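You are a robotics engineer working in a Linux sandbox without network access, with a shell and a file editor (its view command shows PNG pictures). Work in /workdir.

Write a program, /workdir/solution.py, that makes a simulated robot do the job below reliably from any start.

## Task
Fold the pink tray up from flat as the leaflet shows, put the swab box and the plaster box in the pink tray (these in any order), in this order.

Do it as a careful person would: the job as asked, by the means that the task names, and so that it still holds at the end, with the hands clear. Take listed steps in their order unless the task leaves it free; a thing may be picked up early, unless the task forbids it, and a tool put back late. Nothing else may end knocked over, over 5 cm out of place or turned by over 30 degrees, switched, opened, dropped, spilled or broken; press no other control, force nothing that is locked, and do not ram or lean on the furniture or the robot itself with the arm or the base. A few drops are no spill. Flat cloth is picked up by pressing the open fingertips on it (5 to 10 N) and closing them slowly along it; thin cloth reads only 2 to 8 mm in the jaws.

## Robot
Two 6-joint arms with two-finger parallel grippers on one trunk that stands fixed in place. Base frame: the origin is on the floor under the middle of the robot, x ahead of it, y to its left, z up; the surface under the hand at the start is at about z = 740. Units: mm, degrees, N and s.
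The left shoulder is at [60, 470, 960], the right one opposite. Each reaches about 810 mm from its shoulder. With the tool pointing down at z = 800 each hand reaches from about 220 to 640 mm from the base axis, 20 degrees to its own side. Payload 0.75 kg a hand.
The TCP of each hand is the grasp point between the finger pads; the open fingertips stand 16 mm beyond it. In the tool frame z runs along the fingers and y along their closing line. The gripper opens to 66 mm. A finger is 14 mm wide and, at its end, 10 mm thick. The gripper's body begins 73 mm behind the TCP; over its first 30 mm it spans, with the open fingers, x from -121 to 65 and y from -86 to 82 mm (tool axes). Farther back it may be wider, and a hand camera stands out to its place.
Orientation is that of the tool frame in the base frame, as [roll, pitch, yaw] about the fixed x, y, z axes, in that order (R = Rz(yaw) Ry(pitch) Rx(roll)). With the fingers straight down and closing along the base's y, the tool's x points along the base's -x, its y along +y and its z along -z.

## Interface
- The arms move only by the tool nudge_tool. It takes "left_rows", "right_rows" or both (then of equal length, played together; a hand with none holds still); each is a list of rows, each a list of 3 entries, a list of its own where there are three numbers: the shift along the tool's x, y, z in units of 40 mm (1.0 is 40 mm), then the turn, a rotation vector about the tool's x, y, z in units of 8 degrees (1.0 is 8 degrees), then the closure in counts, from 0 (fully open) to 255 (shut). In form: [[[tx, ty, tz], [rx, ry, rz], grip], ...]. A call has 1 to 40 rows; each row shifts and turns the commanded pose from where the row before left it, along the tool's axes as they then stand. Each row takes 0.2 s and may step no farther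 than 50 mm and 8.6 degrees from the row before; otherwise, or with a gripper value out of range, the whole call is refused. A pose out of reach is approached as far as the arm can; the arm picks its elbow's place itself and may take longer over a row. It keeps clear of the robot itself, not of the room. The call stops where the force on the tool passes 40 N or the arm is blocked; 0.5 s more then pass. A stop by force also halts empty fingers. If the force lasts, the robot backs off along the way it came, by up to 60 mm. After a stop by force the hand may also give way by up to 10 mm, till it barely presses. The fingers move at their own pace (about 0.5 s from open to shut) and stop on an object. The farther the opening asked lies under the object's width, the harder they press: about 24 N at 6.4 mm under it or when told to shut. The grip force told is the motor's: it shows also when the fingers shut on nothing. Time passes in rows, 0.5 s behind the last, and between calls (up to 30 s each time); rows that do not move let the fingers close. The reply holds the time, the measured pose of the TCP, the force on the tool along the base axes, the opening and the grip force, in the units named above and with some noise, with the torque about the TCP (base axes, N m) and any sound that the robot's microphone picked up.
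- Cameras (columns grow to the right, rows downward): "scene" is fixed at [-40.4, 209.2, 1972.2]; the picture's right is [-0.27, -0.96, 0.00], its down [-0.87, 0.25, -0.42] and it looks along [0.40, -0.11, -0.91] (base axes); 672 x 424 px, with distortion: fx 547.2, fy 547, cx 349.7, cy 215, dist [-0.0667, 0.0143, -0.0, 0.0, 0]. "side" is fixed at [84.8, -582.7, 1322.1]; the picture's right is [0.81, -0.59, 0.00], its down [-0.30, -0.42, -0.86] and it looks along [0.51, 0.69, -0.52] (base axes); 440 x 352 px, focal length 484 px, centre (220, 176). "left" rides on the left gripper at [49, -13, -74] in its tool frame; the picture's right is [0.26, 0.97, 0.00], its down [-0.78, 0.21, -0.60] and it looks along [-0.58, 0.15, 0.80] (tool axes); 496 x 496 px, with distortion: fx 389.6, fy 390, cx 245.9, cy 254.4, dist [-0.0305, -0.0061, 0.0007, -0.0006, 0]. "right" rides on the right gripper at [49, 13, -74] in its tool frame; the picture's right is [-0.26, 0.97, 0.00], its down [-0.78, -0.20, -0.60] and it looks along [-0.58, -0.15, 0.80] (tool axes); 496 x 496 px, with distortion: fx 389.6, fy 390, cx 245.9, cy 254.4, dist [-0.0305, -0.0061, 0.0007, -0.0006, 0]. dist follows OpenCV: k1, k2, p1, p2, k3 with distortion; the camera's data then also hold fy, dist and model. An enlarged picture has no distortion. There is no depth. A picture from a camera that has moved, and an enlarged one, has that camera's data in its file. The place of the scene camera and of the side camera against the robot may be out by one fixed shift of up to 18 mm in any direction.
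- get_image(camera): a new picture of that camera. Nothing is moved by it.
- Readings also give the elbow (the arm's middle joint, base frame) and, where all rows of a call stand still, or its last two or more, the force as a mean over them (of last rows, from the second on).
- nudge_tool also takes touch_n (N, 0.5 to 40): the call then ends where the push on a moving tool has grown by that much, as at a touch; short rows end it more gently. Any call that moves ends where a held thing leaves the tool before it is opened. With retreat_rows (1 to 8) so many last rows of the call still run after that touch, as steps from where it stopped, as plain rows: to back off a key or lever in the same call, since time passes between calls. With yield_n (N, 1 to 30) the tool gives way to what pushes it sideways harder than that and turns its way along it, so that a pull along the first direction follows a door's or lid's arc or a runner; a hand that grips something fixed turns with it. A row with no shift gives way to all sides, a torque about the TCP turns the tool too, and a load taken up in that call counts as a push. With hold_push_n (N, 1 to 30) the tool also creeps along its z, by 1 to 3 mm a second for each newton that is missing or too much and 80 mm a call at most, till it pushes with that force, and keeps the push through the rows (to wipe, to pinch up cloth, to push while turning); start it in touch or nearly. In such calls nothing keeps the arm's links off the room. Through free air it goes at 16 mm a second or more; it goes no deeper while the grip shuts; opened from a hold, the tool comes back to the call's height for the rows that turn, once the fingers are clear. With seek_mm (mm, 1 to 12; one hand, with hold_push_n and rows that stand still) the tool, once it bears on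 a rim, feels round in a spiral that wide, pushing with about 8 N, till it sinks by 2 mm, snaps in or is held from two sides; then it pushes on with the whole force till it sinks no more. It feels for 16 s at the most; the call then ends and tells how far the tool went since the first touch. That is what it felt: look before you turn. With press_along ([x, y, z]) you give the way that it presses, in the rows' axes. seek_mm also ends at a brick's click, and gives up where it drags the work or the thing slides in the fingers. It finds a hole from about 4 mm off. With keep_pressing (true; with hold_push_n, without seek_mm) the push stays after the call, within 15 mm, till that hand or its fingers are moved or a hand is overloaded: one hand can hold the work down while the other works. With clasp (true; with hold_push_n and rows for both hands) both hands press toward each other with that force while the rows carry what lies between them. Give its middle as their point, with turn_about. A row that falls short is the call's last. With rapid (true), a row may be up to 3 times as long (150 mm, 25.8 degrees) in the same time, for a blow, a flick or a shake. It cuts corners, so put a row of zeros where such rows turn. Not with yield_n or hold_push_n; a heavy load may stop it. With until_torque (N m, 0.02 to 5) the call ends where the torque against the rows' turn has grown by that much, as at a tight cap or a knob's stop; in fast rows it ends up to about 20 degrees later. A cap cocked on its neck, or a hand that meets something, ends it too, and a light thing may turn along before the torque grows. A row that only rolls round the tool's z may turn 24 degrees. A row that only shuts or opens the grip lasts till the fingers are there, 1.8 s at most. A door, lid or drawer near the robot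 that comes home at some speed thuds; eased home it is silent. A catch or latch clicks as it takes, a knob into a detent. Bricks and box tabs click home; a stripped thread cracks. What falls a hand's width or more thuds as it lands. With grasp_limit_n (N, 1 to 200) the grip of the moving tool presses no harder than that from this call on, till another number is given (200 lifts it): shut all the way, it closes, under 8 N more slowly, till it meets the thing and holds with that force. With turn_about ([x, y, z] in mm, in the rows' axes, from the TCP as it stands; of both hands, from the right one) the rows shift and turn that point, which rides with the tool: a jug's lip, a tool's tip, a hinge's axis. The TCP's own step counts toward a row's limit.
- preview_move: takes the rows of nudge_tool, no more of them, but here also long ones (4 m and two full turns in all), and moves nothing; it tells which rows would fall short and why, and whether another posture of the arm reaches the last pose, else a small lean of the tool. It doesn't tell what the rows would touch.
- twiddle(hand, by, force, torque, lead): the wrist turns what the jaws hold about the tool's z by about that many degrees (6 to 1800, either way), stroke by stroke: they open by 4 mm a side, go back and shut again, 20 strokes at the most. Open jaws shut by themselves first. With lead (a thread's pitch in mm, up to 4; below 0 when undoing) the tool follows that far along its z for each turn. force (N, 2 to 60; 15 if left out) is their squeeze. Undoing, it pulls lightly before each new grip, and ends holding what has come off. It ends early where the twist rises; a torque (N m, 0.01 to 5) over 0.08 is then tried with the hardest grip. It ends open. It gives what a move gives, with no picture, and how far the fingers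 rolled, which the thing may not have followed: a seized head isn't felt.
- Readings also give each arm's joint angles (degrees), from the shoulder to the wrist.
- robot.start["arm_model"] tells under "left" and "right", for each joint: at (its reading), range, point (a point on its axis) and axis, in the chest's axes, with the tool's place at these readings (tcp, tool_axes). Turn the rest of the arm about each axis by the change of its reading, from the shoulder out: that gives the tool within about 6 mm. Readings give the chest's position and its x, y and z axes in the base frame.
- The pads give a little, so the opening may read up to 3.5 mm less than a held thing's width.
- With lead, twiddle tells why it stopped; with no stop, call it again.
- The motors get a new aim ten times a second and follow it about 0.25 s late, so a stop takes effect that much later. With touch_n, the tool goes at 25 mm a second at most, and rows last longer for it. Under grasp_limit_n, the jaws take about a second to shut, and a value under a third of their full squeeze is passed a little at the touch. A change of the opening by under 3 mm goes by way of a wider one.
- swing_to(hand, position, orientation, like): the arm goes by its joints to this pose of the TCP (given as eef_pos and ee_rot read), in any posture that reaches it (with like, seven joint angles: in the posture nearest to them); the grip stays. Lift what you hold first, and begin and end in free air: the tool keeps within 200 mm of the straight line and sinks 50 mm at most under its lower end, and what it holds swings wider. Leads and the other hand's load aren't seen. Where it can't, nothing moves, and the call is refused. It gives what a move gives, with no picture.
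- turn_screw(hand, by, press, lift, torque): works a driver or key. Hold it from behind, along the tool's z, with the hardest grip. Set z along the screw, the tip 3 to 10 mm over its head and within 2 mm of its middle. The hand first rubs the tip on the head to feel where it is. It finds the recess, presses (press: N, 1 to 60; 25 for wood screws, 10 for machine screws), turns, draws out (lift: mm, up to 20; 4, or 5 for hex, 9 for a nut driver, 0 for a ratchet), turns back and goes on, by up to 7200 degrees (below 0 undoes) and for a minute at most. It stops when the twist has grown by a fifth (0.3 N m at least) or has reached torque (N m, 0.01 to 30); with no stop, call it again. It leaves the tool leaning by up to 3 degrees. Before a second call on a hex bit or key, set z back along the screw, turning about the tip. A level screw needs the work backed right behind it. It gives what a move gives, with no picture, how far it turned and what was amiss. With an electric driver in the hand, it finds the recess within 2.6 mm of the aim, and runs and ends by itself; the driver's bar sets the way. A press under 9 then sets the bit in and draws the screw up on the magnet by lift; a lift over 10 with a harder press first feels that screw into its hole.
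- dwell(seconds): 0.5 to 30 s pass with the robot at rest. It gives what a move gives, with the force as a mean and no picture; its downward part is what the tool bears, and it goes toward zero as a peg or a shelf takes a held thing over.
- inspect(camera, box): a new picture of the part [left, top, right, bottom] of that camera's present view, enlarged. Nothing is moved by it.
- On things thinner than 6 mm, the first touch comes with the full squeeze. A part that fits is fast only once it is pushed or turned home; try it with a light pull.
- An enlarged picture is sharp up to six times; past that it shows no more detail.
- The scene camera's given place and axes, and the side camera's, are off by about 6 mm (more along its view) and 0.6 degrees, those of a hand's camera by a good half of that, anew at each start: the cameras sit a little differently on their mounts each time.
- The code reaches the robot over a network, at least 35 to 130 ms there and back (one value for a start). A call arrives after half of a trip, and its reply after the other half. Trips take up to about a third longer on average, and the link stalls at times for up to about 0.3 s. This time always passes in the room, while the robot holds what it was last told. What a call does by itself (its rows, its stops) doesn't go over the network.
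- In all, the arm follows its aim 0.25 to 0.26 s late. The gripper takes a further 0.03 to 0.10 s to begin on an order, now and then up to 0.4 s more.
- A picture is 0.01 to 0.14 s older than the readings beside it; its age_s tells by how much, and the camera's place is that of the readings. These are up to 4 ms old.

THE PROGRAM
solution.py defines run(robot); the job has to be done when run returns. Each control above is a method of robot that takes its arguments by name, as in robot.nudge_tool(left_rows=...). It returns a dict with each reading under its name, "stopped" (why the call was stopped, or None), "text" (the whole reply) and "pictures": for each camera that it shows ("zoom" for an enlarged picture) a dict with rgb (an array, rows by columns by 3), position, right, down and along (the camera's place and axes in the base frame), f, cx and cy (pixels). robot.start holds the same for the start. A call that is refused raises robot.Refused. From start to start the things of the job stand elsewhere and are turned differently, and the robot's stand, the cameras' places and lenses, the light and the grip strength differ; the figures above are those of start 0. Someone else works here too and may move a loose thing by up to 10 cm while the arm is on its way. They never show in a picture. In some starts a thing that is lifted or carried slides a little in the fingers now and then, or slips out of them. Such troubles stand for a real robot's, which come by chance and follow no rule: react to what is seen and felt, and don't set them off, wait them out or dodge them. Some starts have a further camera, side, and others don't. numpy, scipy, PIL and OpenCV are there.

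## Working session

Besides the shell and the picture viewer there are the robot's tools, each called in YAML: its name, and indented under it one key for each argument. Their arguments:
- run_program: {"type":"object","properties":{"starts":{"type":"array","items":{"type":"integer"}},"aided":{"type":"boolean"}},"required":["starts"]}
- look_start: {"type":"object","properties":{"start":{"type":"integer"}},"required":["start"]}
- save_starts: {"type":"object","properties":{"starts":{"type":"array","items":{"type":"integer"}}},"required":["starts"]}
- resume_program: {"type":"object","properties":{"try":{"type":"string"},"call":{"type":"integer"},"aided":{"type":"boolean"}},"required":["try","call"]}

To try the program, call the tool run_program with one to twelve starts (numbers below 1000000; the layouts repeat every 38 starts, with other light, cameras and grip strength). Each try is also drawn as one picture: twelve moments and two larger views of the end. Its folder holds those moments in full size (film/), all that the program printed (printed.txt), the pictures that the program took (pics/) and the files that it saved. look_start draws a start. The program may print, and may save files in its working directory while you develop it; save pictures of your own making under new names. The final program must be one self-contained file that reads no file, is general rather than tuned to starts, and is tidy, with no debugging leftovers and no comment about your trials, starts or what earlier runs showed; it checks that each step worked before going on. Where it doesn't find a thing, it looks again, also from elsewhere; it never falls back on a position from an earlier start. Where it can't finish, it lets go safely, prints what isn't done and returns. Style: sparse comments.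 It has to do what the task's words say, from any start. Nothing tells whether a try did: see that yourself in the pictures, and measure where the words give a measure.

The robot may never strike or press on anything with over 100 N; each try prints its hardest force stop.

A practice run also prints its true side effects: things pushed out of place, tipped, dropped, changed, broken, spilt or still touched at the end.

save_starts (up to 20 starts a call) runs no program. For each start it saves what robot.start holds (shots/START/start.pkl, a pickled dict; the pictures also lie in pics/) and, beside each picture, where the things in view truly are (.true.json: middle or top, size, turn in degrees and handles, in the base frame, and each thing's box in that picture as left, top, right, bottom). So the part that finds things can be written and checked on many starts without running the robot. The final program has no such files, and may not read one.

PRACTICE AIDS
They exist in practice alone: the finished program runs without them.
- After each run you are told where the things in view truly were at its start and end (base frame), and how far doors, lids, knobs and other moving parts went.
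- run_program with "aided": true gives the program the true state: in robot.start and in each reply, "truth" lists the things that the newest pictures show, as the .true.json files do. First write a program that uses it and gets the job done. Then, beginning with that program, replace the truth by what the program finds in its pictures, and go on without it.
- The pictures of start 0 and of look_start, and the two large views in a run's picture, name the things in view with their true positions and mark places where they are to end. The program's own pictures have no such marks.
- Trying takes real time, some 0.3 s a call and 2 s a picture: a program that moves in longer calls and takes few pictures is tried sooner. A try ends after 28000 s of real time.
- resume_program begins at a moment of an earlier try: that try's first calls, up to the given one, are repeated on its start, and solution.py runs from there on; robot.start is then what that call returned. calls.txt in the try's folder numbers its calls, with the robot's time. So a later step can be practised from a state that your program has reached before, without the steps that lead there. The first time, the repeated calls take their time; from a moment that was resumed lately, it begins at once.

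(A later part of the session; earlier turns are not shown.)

```bash
cd /workdir; ls; cat tools/build.sh; wc -l src/*.py; cat src/a_core.py
```

```text
__pycache__
cal.py
core.py
dev.py
full_aided.py
job.py
lib0.py
mot.py
pics
prog.py
runs
see.py
shots
solution.py
spy.py
src
start0
state
tools
view
vis0.py
#!/bin/bash
# build.sh -> prog.py ; build.sh dev -> solution.py wraps prog with logging ; build.sh final -> solution.py = prog.py
cd /workdir; (cat src/a_core.py; echo; echo; cat src/b_see.py; echo; echo; cat src/c_work.py) > prog.py
[ "$1" = final ] && cp prog.py solution.py
[ "$1" = dev ] && (cat prog.py; echo; echo "import sys; sys.path.insert(0,'/workdir'); import spy; run=spy.wrap(globals())") > solution.py
true
  276 src/a_core.py
  411 src/b_see.py
  586 src/c_work.py
 1273 total
"""Folds the pink tray from its flat blank and packs the two boxes into it."""
import itertools

import cv2
import numpy as np
from scipy import ndimage
from scipy.spatial.transform import Rotation

TABLE = 740.
X, Y, Z = np.eye(3)
TCP, TIP = 0 * Z, 16 * Z
SIGNS = (-1, 1)


class Trouble(Exception):
    """A step cannot go on."""


def turn(degrees):
    return Rotation.from_rotvec(np.radians(degrees)).as_matrix()


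def turn_of(matrix):
    return np.degrees(Rotation.from_matrix(matrix).as_rotvec())


def sin(degrees):
    return np.sin(np.radians(degrees))


def cos(degrees):
    return np.cos(np.radians(degrees))


def about_y(a):
    return np.array([[cos(a), 0, sin(a)], [0, 1, 0], [-sin(a), 0, cos(a)]])


def about_z(a):
    return np.array([[cos(a), -sin(a), 0], [sin(a), cos(a), 0], [0, 0, 1]])


def unit(vector):
    return vector / np.linalg.norm(vector)


class Frame:
    """A place on the table with axes u and v. Side -1 mirrors u, so that one stroke serves both arms."""

    def __init__(self, pose, side=1):
        self.pose, self.side = np.array(pose[:3], float), side
        self.origin = np.array([pose[0], pose[1], TABLE])
        self.axes = about_z(pose[2]) * [side, 1, 1]

    def __call__(self, *point):
        return self.world(np.array(point, float))

    def world(self, points):
        return self.origin + points @ self.axes.T

    def local(self, points):
        return (points - self.origin) @ self.axes

    def tool(self, heading, lean_u=0, lean_v=0):
        """Fingers down, camera side toward heading, wrist leaning by so many degrees."""
        return self.axes @ turn([-lean_v, lean_u, 0]) @ about_z(heading) * [1, -self.side, -1]


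def corner(tool, toward=-Z):
    """The corner or edge of the shut fingertips that lies farthest toward a direction."""
    return TIP + np.clip(toward @ tool * 30, -1, 1) * [6.5, 8.5, 0]


# ---------------------------------------------------------------- arms

UPPER_ARM, FOREARM, HAND = np.array([59.5, 0, 300]), 300., 199.8
LOWEST = np.array([-170, -100, 16, -150, 6, -171])
HIGHEST = np.array([170, 67, 172, 150, 122, 171])
GIVE = np.array([.34, .16, .16, .9, .29, 1.8])
PLAY = np.array([.08, .85, .2, .2, .25, .2])
DRAG = np.array([.07, .16, .2, .08, .12, .05])


def chain(q):
    """Joint places and axes, TCP and tool axes, all from the shoulder."""
    waist = about_z(q[0])
    upper = waist @ about_y(q[1])
    fore = upper @ about_y(q[2])
    rolled = fore @ about_z(q[3])
    tool = rolled @ about_y(q[4]) @ about_z(q[5])
    elbow = upper @ UPPER_ARM
    wrist = elbow + FOREARM * fore[:, 2]
    places = np.array([0 * Z, 0 * Z, elbow, elbow, wrist, wrist])
    axes = np.array([Z, waist[:, 1], waist[:, 1], fore[:, 2], rolled[:, 1], tool[:, 2]])
    return places, axes, wrist + HAND * tool[:, 2], tool


def joints_for(tcp, tool):
    wrist = tcp - HAND * tool[:, 2]
    upper = np.linalg.norm(UPPER_ARM)
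    bend = (wrist @ wrist - upper ** 2 - FOREARM ** 2) / (2 * upper * FOREARM)
    bend = np.degrees(np.arccos(np.clip(bend, -1, 1)))
    waist, slope, inner, crank = np.degrees(np.arctan2(
        [wrist[1], np.hypot(*wrist[:2]), FOREARM * sin(bend), UPPER_ARM[0]],
        [wrist[0], wrist[2], upper + FOREARM * cos(bend), UPPER_ARM[2]]))
    m = (about_z(waist) @ about_y(slope - inner + bend)).T @ tool
    hand = np.arctan2([m[1, 2], np.hypot(m[0, 2], m[1, 2]), m[2, 1]], [m[0, 2], m[2, 2], -m[2, 0]])
    return np.r_[waist, slope - inner - crank, bend + crank, np.degrees(hand)]


def torques(q, force, torque=np.zeros(3)):
    places, axes, tcp, _ = chain(q)
    return np.cross(axes, tcp - places) @ force / 1000 + axes @ torque


def weight_torques(q):
    places, axes, _, tool = chain(q)
    masses = ((8, places[2] / 2, 1), (7.5, (places[2] + places[4]) / 2, 2), (10, places[4] + 110 * tool[:, 2], 4))
    arms = sum(n * (np.arange(6) <= last)[:, None] * (middle - places) for n, middle, last in masses)
    return (axes * np.cross(arms, -Z)).sum(1) / 1000


class Arm:
    """Plans in true coordinates and offsets joint errors, play and softness in its commands."""

    def __init__(self, name, reply):
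        self.name = name
        self.side = -1 if name == 'left' else 1
        self.shoulder = np.array(reply['chest position']) + [60, -470 * self.side, 0]
        self.gaze = np.array(reply['pictures'][name]['along'])
        self.errors = np.zeros(21)
        self.play, self.slack, self.plan = PLAY.copy(), np.zeros(6), []
        self.read(reply)
        self.gaze = self.gaze @ self.read_pose[1]
        self.command = self.sent = self.aim = self.q
        self.bend = np.zeros(6)
        self.opening, self.push = self.told = self.width, np.zeros(3)

    def read(self, reply):
        get = lambda key: np.array(reply[f'{self.name}_{key}'], float)
        self.read_pose = get('eef_pos'), Rotation.from_euler('xyz', get('ee_rot'), degrees=True).as_matrix()
        self.q = joints_for(self.read_pose[0] - self.shoulder, self.read_pose[1])
        self.force, self.torque, self.width = get('contact_force'), get('ft_torque'), float(get('width'))

    def pose(self, q=None, errors=None):
        q = self.q if q is None else q
        e = self.errors if errors is None else errors
        tcp, tool = chain(q + e[:6] + e[6:12] * weight_torques(q))[2:]
        return self.shoulder + e[12:15] + tcp, tool

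    def point(self, at=TIP, q=None):
        tcp, tool = self.pose(q)
        return tcp + tool @ at

    def solve(self, point, tool, at=TIP, give=22):
        """Joint angles; where the arm is too short the wrist leans up to give degrees toward the shoulder."""
        e = self.errors
        axis = unit(np.cross(point - self.shoulder, Z))
        for lean in np.arange(0, give + .1, .25):
            leaning = turn(lean * axis) @ tool
            q = joints_for(point - leaning @ at - self.shoulder - e[12:15], leaning)
            q = q - e[:6] - e[6:12] * weight_torques(q)
            if q[1] < HIGHEST[1] - 2 and q[2] > LOWEST[2] + 5:
                break
        return q

    def reaches(self, q, margin=0):
        return bool((q > LOWEST + margin).all() and (q < HIGHEST - margin).all())

    def add(self, q, opening=None, push=None):
        if not self.reaches(q):
            raise Trouble(f'the {self.name} hand cannot reach its work')
        self.aim = q
        self.opening = self.opening if opening is None else opening
        self.push = self.push if push is None else np.array(push, float)
        self.plan.append((q, self.opening, self.push))

    def line(self, point=None, tool=None, at=TIP, opening=None, push=None, step=20, rows=1):
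        start, before, opened, pushed = self.point(at, self.aim), self.pose(self.aim)[1], self.opening, self.push
        shift = 0 * start if point is None else point - start
        spin = 0 * start if tool is None else turn_of(before.T @ tool)
        more = 0 * start if push is None else push - pushed
        rows = int(np.ceil(max(rows, np.linalg.norm(shift) / step, np.linalg.norm(spin) / 5, np.linalg.norm(more) / 4)))
        for k in np.arange(1, rows + 1) / rows:
            self.add(self.solve(start + k * shift, before @ turn(k * spin), at),
                     None if opening is None else opened + k * (opening - opened), pushed + k * more)

    def swing(self, point, tool, at=TIP, opening=None):
        """A quick straight move through free air; the hand turns the way its joints allow."""
        start, first, last = self.point(at, self.aim), self.aim, self.solve(point, tool, at)
        change = np.abs(last - first)
        rows = int(np.ceil(max(1, np.linalg.norm(point - start) / 28, change[:3].max() / 4, change.max() / 6)))
        for k in np.arange(1, rows + 1) / rows:
            between = self.pose(first + k * (last - first))[1]
            self.add(self.solve(start + k * (point - start), between, at), opening, 0 * Z)

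    def rise(self, height, step=15):
        point = self.point(q=self.aim)
        if self.push.any():
            point = self.point()
            self.line(point, push=self.push * Z, rows=2)
            self.line(point + Z, push=0 * Z, rows=3)
        if point[2] < TABLE + height:
            self.line(np.r_[point[:2], TABLE + height], step=step)

    def wait(self, rows):
        for _ in range(rows):
            self.add(self.aim)

    def row(self, q, opening, push):
        bend = GIVE * torques(q, push)
        loading = (bend - self.bend) * (np.abs(bend) > np.abs(self.bend))
        self.slack = np.clip(self.slack + (q - self.sent + loading) / (.3 if push.any() else .12), -1, 1)
        self.sent, self.bend, self.told = q, bend, (opening, push)
        command = q + bend + (self.play + DRAG) * self.slack
        place, axes = chain(self.command)[2:]
        while True:
            tcp, tool = chain(command)[2:]
            shift, spin = (tcp - place) @ axes / 40, turn_of(axes.T @ tool) / 8
            if np.linalg.norm(shift) < 1.2 and np.linalg.norm(spin) < 1.05:
                break
            command = command + .1 * (self.command - command)
        self.command = command
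        return [shift.tolist(), spin.tolist(), int(np.clip(round(255 * (1 - opening / 66)), 0, 255))]

    def forget(self):
        """Drops what is planned but not yet sent."""
        self.plan = []
        self.aim, self.opening, self.push = self.sent, *self.told

    def learn(self, cut_short):
        if cut_short:
            self.command = self.sent = self.q
            self.slack, self.bend, self.told = np.zeros(6), np.zeros(6), (self.told[0], np.zeros(3))
            self.forget()
        if cut_short or self.push.any():
            return
        bent = GIVE * torques(self.q, self.force, self.torque)
        miss = (self.q - bent - self.command + self.play * self.slack) / (1 + (bent / .4) ** 2)
        self.command = self.command + .3 * miss
        self.play = np.clip(self.play - .1 * miss * self.slack, 0, 1.5)


class Body:
    def __init__(self, robot):
        self.robot, self.clicks = robot, 0
        self.arms = Arm('left', robot.start), Arm('right', robot.start)

    def on(self, side):
        return self.arms[int(side > 0)]

    def call(self, control, **arguments):
        try:
            reply = getattr(self.robot, control)(**arguments)
        except self.robot.Refused as refusal:
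            raise Trouble(f'{control} was refused ({refusal})')
        self.clicks += sum(line.count('click') for line in reply['text'].splitlines() if line.startswith('heard'))
        return reply

    def move(self):
        """Plays both arms' plans together."""
        busy = [arm for arm in self.arms if arm.plan]
        length = max((len(arm.plan) for arm in busy), default=0)
        plans = {arm: arm.plan + arm.plan[-1:] * (length - len(arm.plan)) for arm in busy}
        for arm in busy:
            arm.plan = []
        for first in range(0, length, 40):
            rows = {f'{arm.name}_rows': [arm.row(*step) for step in plans[arm][first:first + 40]] for arm in busy}
            reply = self.call('nudge_tool', **rows)
            cut_short = reply['stopped'] or ('out of reach' in reply['text'] and 'out of reach')
            for arm in self.arms:
                arm.read(reply)
                if reply['stopped'] or arm in busy:
                    arm.learn(cut_short)
            if cut_short:
                raise Trouble(f'a move was cut short ({cut_short})')
```

```bash
cd /workdir; cat src/b_see.py
```

```text
# ---------------------------------------------------------------- shapes

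CARD, WALL = 1.6, 47.2
HALF_LENGTH, HALF_WIDTH, EAR_HINGE, INSIDE = 90.8, 61., 88.4, 85.
PANELS = np.array([46.9, 4.8, 46.3])
EAR = np.array([(0, 2.5), (0, 45.6), (32.6, 43.6), (57.5, 30), (57.5, 6.3), (53.6, 2.5)])
FLAP = [np.array(half + [(r, -v) for r, v in half[::-1]]) for half in (
    [(0, 62.5), (46.9, 62.5)], [(0, 60), (4.8, 59)],
    [(0, 59), (46.3, 55.7), (46.3, 44), (48.3, 42.5), (48.3, 22.5), (46.3, 21)])]
QUARTER = np.array([(0, 108.2), (89, 108.2), (89, 106.6), (121, 104.6), (145.9, 91), (145.9, 67.3), (142, 63.5),
                    (138.7, 63.5), (138.7, 59), (188.8, 55.7), (188.8, 44.5), (190.8, 42.5), (190.8, 22.5),
                    (188.8, 20.5), (188.8, 0)])
SLOT = np.array([(84.8, 19.7), (84.8, 45.4), (88.5, 45.4), (88.5, 19.7), (84.8, 19.7)])
OUTLINE = np.concatenate([np.stack([loop[:-1], loop[1:]], 1) for u in SIGNS for v in SIGNS
                          for loop in ((QUARTER * [u, v])[::u * v], (SLOT * [u, v])[::u * v])])
SQUARE = np.array([(1, 1, 0), (1, -1, 0), (-1, -1, 0), (-1, 1, 0)])

# A tray is x, y, yaw and its hinges; ends are -1 (front) and 1 (back), sides -1 (left) and 1 (right).
WALLS = {-1: 3, 1: 4}
EARS = {(-1, -1): 5, (-1, 1): 6, (1, -1): 7, (1, 1): 8}
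FLAPS = {-1: [9, 10, 11], 1: [12, 13, 14]}
LEAST = np.r_[[-np.inf] * 3, 0, 0, [-50] * 4, np.zeros(6)]
FLAP_STATES = [(a, 2 * a, 0) for a in range(0, 22, 2)] + [
    (30, 50, 5), (30, 70, 30), (50, 55, 10), (50, 80, 45), (70, 60, 15), (70, 90, 45), (85, 95, 55), (88, 55, 123),
    (90, 86, 94)]

# A box is x, y, yaw and its size as it lies.
BOXES = ('swab box', 'plaster box')
SIZES = [(54, 86, 36), (36, 86, 54), (36, 54, 86)]


def tray_shape(tray):
    """The card's faces and the cut edges that may face up."""
    faces, cuts = [SQUARE * [HALF_LENGTH, HALF_WIDTH, 0]], []
    for end in SIGNS:
        a, foot = tray[WALLS[end]], end * HALF_WIDTH * Y
        up, inward = np.array([0, end * cos(a), sin(a)]), np.array([0, -end * sin(a), cos(a)])
        faces.append(foot + np.array([(-89, 0), (-89, WALL), (89, WALL), (89, 0)]) @ [X, up])
        cuts.append(faces[-1][1:3])
        for side in SIGNS:
            b = tray[EARS[end, side]]
            faces.append(foot + side * EAR_HINGE * X + EAR @ [side * cos(b) * X + sin(b) * inward, up])
            if tray[FLAPS[side]].sum() < 140:
                cuts.append(faces[-1][1:4])
    for side in SIGNS:
        foot = side * HALF_LENGTH * X
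        for outline, length, a in zip(FLAP, PANELS, np.cumsum(tray[FLAPS[side]])):
            way = np.array([side * cos(a), 0, sin(a)])
            faces.append(foot + outline @ [way, Y])
            foot = foot + length * way
    frame = Frame(tray)
    return [[frame.world(points + CARD / 2 * Z) for points in part] for part in (faces, cuts)]


def box_shape(box):
    low = Frame(box).world(SQUARE * box[3:] / 2)
    top = low + box[5] * Z
    return [top] + [np.array([low[i - 1], low[i], top[i], top[i - 1]]) for i in range(4)], []


def footprint(box, margin=0):
    grid = np.array(list(itertools.product(np.linspace(-1, 1, 5), np.linspace(-1, 1, 7), [0])))
    return Frame(box).world(grid * (box[3:] / 2 + margin))


def flap_edge(angles):
    """How far the free edge of a side flap lies out from its foot, and how high."""
    return PANELS @ cos(np.cumsum(angles)), PANELS @ sin(np.cumsum(angles))


# ---------------------------------------------------------------- pictures

WOOD = np.array([.22, -.39], np.float32)
TINTS = {'wood': (0, 0), 'tray': (.11, .43), 'swab box': (-.53, .12), 'plaster box': (.19, -.22),
         'grey': (-.22, .39), 'yellow': (-.08, -.6)}
CELL = 4
MAP = np.stack(np.meshgrid(np.arange(180., 720, CELL), np.arange(-480., 481, CELL), [TABLE], indexing='ij'), 3)[:, :, 0]


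def blur(image, sigma):
    return cv2.GaussianBlur(image.astype(np.float32), (0, 0), sigma)


def distance_to(mask):
    return cv2.distanceTransform(np.uint8(mask == 0), cv2.DIST_L2, 3)


class View:
    """A picture, its camera, and how much each pixel looks like each thing (-1 to 1)."""

    def __init__(self, picture, shift=0):
        f, rgb = picture['f'], picture['rgb']
        self.lens = np.array([[f, 0, picture['cx']], [0, picture.get('fy', f), picture['cy']], [0, 0, 1.]])
        if 'dist' in picture:
            rgb = cv2.undistort(rgb, self.lens, np.array(picture['dist'], float))
        self.place = np.array(picture['position'], float) + shift
        self.axes = Rotation.from_matrix(np.stack([picture[k] for k in ('right', 'down', 'along')], 1)).as_matrix()
        self.scale = f * abs(self.axes[2, 2]) / (self.place[2] - TABLE)
        self.image = blur(rgb, .8) + 3
        tint, light = np.log(self.image[..., ::2] / self.image[..., 1:2]), self.image.mean(2)
        wood, bright = WOOD, 80
        for _ in range(4):
            near = (np.linalg.norm(tint[::4, ::4] - wood, axis=2) < .2) & (light[::4, ::4] > 35)
            if near.sum() > 200:
                wood, bright = np.median(tint[::4, ::4][near], 0), np.median(light[::4, ::4][near])
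        tint, light = tint - wood, light / bright
        far = np.array([np.hypot(tint[..., 0] - red, tint[..., 1] - blue) for red, blue in TINTS.values()])
        sure = np.clip(light * 6 - 1.8, 0, 1)
        self.like = {name: sure * np.clip(10 * (np.delete(far, i, 0).min(0) - far[i]), -1, 1)
                     for i, name in enumerate(TINTS)}
        white = (tint[..., 1] > .12) & (tint[..., 0] < -.04) & (light > 1.1)
        gap = cv2.getStructuringElement(cv2.MORPH_ELLIPSE, (2 * int(1.5 + 3 * self.scale) + 1,) * 2)
        for name in BOXES:
            colour = blur(self.like[name], 2 * self.scale) > .6
            self.like[name][white & (distance_to(colour) < 26 * self.scale)] = .4
            self.like[name] = cv2.morphologyEx(self.like[name], cv2.MORPH_CLOSE, gap)
            self.like['tray'][colour] = 0
        self.strange = (far[0] > .25) | (light < .35)
        grey = rgb.mean(2)
        self.rough = np.minimum(blur(np.abs(blur(grey, .6) - blur(grey, 1.6)), 1.2) / bright / .06, 1)

    def pixels(self, points):
        seen = (points - self.place) @ self.axes @ self.lens.T
        return seen[..., :2] / np.maximum(seen[..., 2:], 1)

    def sample(self, image, points):
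        return ndimage.map_coordinates(image, np.moveaxis(self.pixels(points), -1, 0)[::-1], order=0)

    def on_card(self, pixels):
        rays = np.c_[pixels, np.ones(len(pixels))] @ np.linalg.inv(self.lens).T @ self.axes.T
        return self.place + rays * (TABLE + CARD - self.place[2]) / np.minimum(rays[:, 2:], -1e-3)

    def masks(self, shape):
        faces, cuts = ([np.round(self.pixels(points).clip(-9e3, 9e3) * 16).astype(np.int32) for points in part]
                       for part in shape)
        inside, edges = np.zeros((2, *self.rough.shape), np.uint8)
        for face in faces:
            cv2.fillPoly(inside, [face], 1, shift=4)
        cv2.polylines(edges, cuts, False, 1, shift=4)
        return inside, edges

    def score(self, name, shape):
        inside, edges = self.masks(shape)
        return sum(cv2.mean(image, mask)[0] * cv2.countNonZero(mask) * weight
                   for image, mask, weight in ((self.like[name], inside, 1), (self.rough, edges, 6)))

    def match(self, name, shape):
        """Near 1 where the thing's colour fills a shape and ends with it."""
        away, like = distance_to(self.masks(shape)[0]) / self.scale, self.like[name]
        inside, around = like[away == 0], like[(away > 4) & (away < 20)]
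        return (inside.sum() - 2 * (around > .6).sum()) / max(np.abs(inside).sum(), .4 * inside.size, 99)

    def peaks(self, name, height, width):
        """Where on the table a thing's colour lies thickest, best first."""
        heap = blur(self.sample(self.like[name], MAP + height * Z).clip(0), width / CELL)
        for _ in range(3):
            spot = MAP[np.unravel_index(heap.argmax(), heap.shape)]
            heap[np.linalg.norm(MAP - spot, axis=2) < 4 * width] = 0
            yield spot[:2]

    def rim(self):
        """Pixels where card meets wood, and the outward direction at each."""
        card = ndimage.binary_opening(self.like['tray'] > 0, iterations=2)
        loops = cv2.findContours(np.uint8(card), cv2.RETR_LIST, cv2.CHAIN_APPROX_NONE)[0]
        spots = np.concatenate([np.zeros((0, 2), int)] + [loop[::3, 0] for loop in loops if len(loop) > 25])
        spots = spots[((spots > 6) & (spots < np.array(card.shape[::-1]) - 7)).all(1)]
        out = -np.stack(np.gradient(blur(card, 2))[::-1], 2)[spots[:, 1], spots[:, 0]]
        out /= np.linalg.norm(out, axis=1, keepdims=True) + 1e-9
        steps = np.arange(-6, 6.1, .5)
        across = np.moveaxis(spots[:, None] + steps[:, None] * out[:, None], 2, 0)[::-1]
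        wood = ndimage.map_coordinates(np.float32(~self.strange), across, order=0)[:, 16:].mean(1) > .45
        fall = np.maximum(-np.diff(ndimage.map_coordinates(self.image[..., 2], across, order=1)), 0)
        fall = fall ** 2 * (np.abs(np.arange(24) - 3 - fall[:, 3:-5].argmax(1)[:, None]) <= 3)
        offset = fall @ (steps[:-1] + .25) / (fall.sum(1) + 1e-9)
        return (spots + offset[:, None] * out)[wood], out[wood]


class HandView(View):
    def __init__(self, picture, arm):
        super().__init__(picture)
        tcp, tool = arm.read_pose
        self.arm, self.q, self.mount = arm, arm.q, ((self.place - tcp) @ tool, tool.T @ self.axes)
        self.aim(arm.errors)

    def aim(self, errors):
        tcp, tool = self.arm.pose(self.q, errors)
        self.place, self.axes = tcp + tool @ (self.mount[0] + errors[15:18]), tool @ self.mount[1] @ turn(errors[18:])
        return self


def climb(score, guess, reach, scans=()):
    """The best state near a guess; scans give whole ranges to try as well."""
    best = np.array(guess, float)
    top = score(best)

    def attempt(index, values):
        nonlocal best, top
        for value in values:
            trial = best.copy()
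            trial[index] = value
            worth = score(trial)
            if worth > top:
                best, top = trial, worth

    for shrink in 1, .7, .5, .3, .2, .12, .06:
        for index, values in scans if shrink > .4 else ():
            attempt(index, values)
        for index in np.flatnonzero(reach):
            attempt(index, best[index] + np.array([-1, -.4, .4, 1]) * reach[index] * shrink)
    return best


def fit_box(view, name, box, sizes=()):
    turns = [np.r_[yaw, size] for size in sizes or [box[3:]] for yaw in box[2] + np.arange(-84, 90, 12)]
    return climb(lambda box: view.score(name, box_shape(box)), box, [12, 12, 8, 0, 0, 0], [([2, 3, 4, 5], turns)])


# An arm's errors: joint offsets, sag of the joints, shift of its foot, shift and turn of its camera.
DOUBT = np.r_[[1.5] * 6, 1e-3, .12, .2, .5, .5, 1e-3, 15, 15, 4, 3, 3, 3, .4, .4, .4]


def fit_errors(arm, sights, touches):
    """The errors that bring a hand's views of the flat blank onto its outline, or None."""
    along = OUTLINE[:, 1] - OUTLINE[:, 0]
    lengths = np.linalg.norm(along, axis=1)
    along /= lengths[:, None]
    normals = along @ [[0, 1], [-1, 0]]
    rims = [view.rim() for view, _ in sights]

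    def overlap(errors):
        return sum(view.aim(errors).score('tray', tray_shape(tray)) for view, tray in sights)

    def spots(errors, step=0):
        return np.concatenate([Frame(tray).local(view.aim(errors).on_card(pixels + step * out))[:, :2]
                               for (view, tray), (pixels, out) in zip(sights, rims)])

    def misses(errors):
        heights = [tcp[2] + tool[2] @ corner(tool) - TABLE - CARD for tcp, tool in (arm.pose(q, errors) for q in touches)]
        return np.r_[((spots(errors) - OUTLINE[nearest, 0]) * normals[nearest]).sum(1) / pixel, heights]

    errors = arm.errors
    if sum(len(pixels) for pixels, _ in rims) < 100:
        return None
    if not errors.any():
        errors = climb(overlap, errors, np.r_[np.zeros(5), 3, np.zeros(6), 20, 20, np.zeros(7)])
    for width in 30, 20, 14, 10, 7, 5, 3, 2, 1.5, 1, 1, 1:
        seen = spots(errors)
        out = spots(errors, 1) - seen
        size = np.linalg.norm(out, axis=1) + 1e-9
        gaps = seen[:, None] - OUTLINE[:, 0]
        gaps -= np.clip((gaps * along).sum(2), 0, lengths)[..., None] * along
        gaps = np.linalg.norm(gaps, axis=2) + 200 * (out @ normals.T < .3 * size[:, None])
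        nearest = gaps.argmin(1)
        pixel = np.maximum((out * normals[nearest]).sum(1), .3 * size)
        gaps, miss = gaps.min(1) / pixel, misses(errors)
        slopes = np.stack([(misses(errors + step) - miss) * 1e3 for step in np.diag(DOUBT) * 1e-3], 1)
        trusted = slopes.T * np.r_[1 / (1 + (gaps / width) ** 2) ** 2 / (12 * width ** 2), [2] * len(touches)]
        errors = errors - DOUBT * np.linalg.solve(trusted @ slopes + np.eye(len(DOUBT)), trusted @ miss + errors / DOUBT)
    return errors if (gaps < 2).mean() > .35 and np.abs(errors / DOUBT).max() < 6 else None


# ---------------------------------------------------------------- looking

LEVEL = (0, 0, -90)
CALIBRATION = ((0, -5, 0, 70, -30, 150), (-45, 10, -10, 70, -20, 120), (-90, 25, 0, 90, -20, 130),
               (-135, 15, 15, 60, -50, 130), (-180, 25, 0, 60, -40, 110), (-175, 5, -10, 70, 20, 120),
               (-265, 5, -5, 110, 30, 120))


class Eyes:
    """Keeps the places of the tray and the boxes, in the scene camera's frame, and matches the arms to it."""

    def __init__(self, body):
        self.body, self.shift = body, np.zeros(3)
        self.tray, self.boxes, self.fallen = np.zeros(15), {}, set()
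        self.sights, self.touches = ({arm: [] for arm in body.arms} for _ in range(2))

    def aside(self, arm):
        level = Frame(LEVEL, arm.side)
        spot = level(400, 285, 170)
        if np.linalg.norm(arm.point(q=arm.aim) - spot) > 40:
            arm.rise(110)
            arm.swing(spot, level.tool(-90, 4))

    def park(self):
        for arm in self.body.arms:
            self.aside(arm)
        self.body.move()

    def scene(self):
        self.whole = View(self.body.call('get_image', camera='scene')['pictures']['scene'], self.shift)
        return self.whole

    def zoom(self, points):
        spots, size = self.whole.pixels(points), self.whole.rough.shape[::-1]
        low = np.clip(spots.min(0) - 8, 0, np.subtract(size, 40))
        box = np.r_[low, np.clip(spots.max(0) + 8, low + 40, size)].astype(int).tolist()
        return View(self.body.call('inspect', camera='scene', box=box)['pictures']['zoom'], self.shift)

    def from_hand(self, arm, point, tool):
        for _ in range(20):
            if arm.reaches(arm.solve(point, tool, give=12), 2):
                break
            point = point + 15 * unit((arm.shoulder - point) * [1, 1, 0])
        arm.swing(point, tool, opening=66)
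        arm.wait(1)
        self.body.move()
        return HandView(self.body.call('get_image', camera=arm.name)['pictures'][arm.name], arm)

    def peek(self, arm, target, tool, distance=185):
        """A slanting view of a place."""
        arm.rise(110)
        return self.from_hand(arm, np.maximum(target - distance * tool @ arm.gaze, [300, -999, TABLE + 125]), tool)

    def overviews(self):
        yield self.scene()
        for u, arm in itertools.product((60, 230), self.body.arms):
            level = Frame(LEVEL, arm.side)
            view = self.peek(arm, level(u, 500, 0), level.tool(-75), 280)
            self.park()
            yield view

    def zoom_tray(self):
        ends = np.concatenate([SQUARE * [205, 70, 0], SQUARE * [150, 115, 0], SQUARE * [190, 100, 0] + 50 * Z])
        return self.zoom(Frame(self.tray).world(ends))

    def fit_tray(self, scans=(), slant=None):
        view = self.zoom_tray()
        axes = slant and slant.axes

        def score(state):
            if (state[:15] < LEAST).any():
                return -np.inf
            shape = tray_shape(state)
            if not slant:
                return view.score('tray', shape)
            slant.axes = axes @ turn([*state[15:], 0])
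            return view.score('tray', shape) + slant.score('tray', shape)

        # A hinge that lies flat is freed only by the scan after a stroke on it.
        reach = np.r_[6, 6, 2, 6 * (self.tray[3:] != 0), [.4 * bool(slant)] * 2]
        for index, _ in scans:
            reach[index] = 6
        self.tray = climb(score, np.r_[self.tray, 0, 0], reach, scans)[:15]
        return view.match('tray', tray_shape(self.tray)) > .7

    def find_tray(self):
        for view in self.overviews():
            self.tray[:3] = *next(view.peaks('tray', 0, 60)), -90
            self.tray = climb(lambda tray: view.score('tray', tray_shape(tray)), self.tray,
                              np.r_[40, 40, 20, np.zeros(12)], [(2, np.arange(-174, 0, 8))])
            if self.fit_tray():
                return
        raise Trouble('the tray cannot be made out')

    def follow_tray(self, scans=(), slant=None):
        self.park()
        if not self.fit_tray(scans, slant):
            self.find_tray()
            self.fit_tray(scans, slant)

    def gauge(self):
        """The blank's known size tells how far off the scene camera really is."""
        view = self.zoom_tray()
        place, ray = view.place, unit(Frame(self.tray).origin - view.place)

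        def score(state):
            view.place = place + state[15] * ray
            return view.score('tray', tray_shape(state))

        state = climb(score, np.r_[self.tray, 0], np.r_[3, 3, 1, np.zeros(12), 20])
        self.tray, self.shift = state[:15], self.shift + state[15] * ray

    def survey(self):
        """Finds the boxes, and marks in the scene picture whatever else stands about."""
        missing = list(BOXES)
        for view in self.overviews():
            for name in list(missing):
                sizes = SIZES if name in self.fallen else SIZES[:1]
                fits = [fit_box(view, name, np.r_[spot, 0, sizes[0]]) for spot in view.peaks(name, 30, 18)]
                box = max(fits, key=lambda box: view.match(name, box_shape(box)))
                near = self.zoom(Frame(box).world(SQUARE * 80 + 20 * Z)) if view is self.whole else view
                self.boxes[name] = fit_box(near, name, box, sizes)
                if near.match(name, box_shape(self.boxes[name])) > .45:
                    missing.remove(name)
            if not missing:
                break
        else:
            raise Trouble(f'the {missing[0]} cannot be found')
        known = sum(self.whole.masks(shape)[0] for shape in (tray_shape(self.tray), *map(box_shape, self.boxes.values())))
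        others = self.whole.strange & (distance_to(known) > 7 * self.whole.scale)
        self.clutter = np.uint8(ndimage.binary_opening(others, np.ones((2, 2))))

    def cluttered(self, points):
        return self.whole.sample(self.clutter, points) > 0

    def calibrate(self, closely):
        for arm in self.body.arms:
            tray, level = Frame(self.tray, arm.side), Frame(LEVEL, arm.side)
            if closely:
                views = [self.from_hand(arm, tray(*stance[3:]), tray.tool(*stance[:3])) for stance in CALIBRATION]
            else:
                views = [self.peek(arm, tray(100, 0, 0), level.tool(*stance), 160)
                         for stance in ((-20, 0, 0), (-90, 15, -5), (-170, 15, 0))]
            self.park()
            sights = self.sights[arm] + [(view, self.tray.copy()) for view in views]
            errors = fit_errors(arm, sights, self.touches[arm])
            if errors is not None:
                arm.errors, self.sights[arm] = errors, sights
            elif closely:
                raise Trouble(f'the {arm.name} camera does not make out the blank')
```

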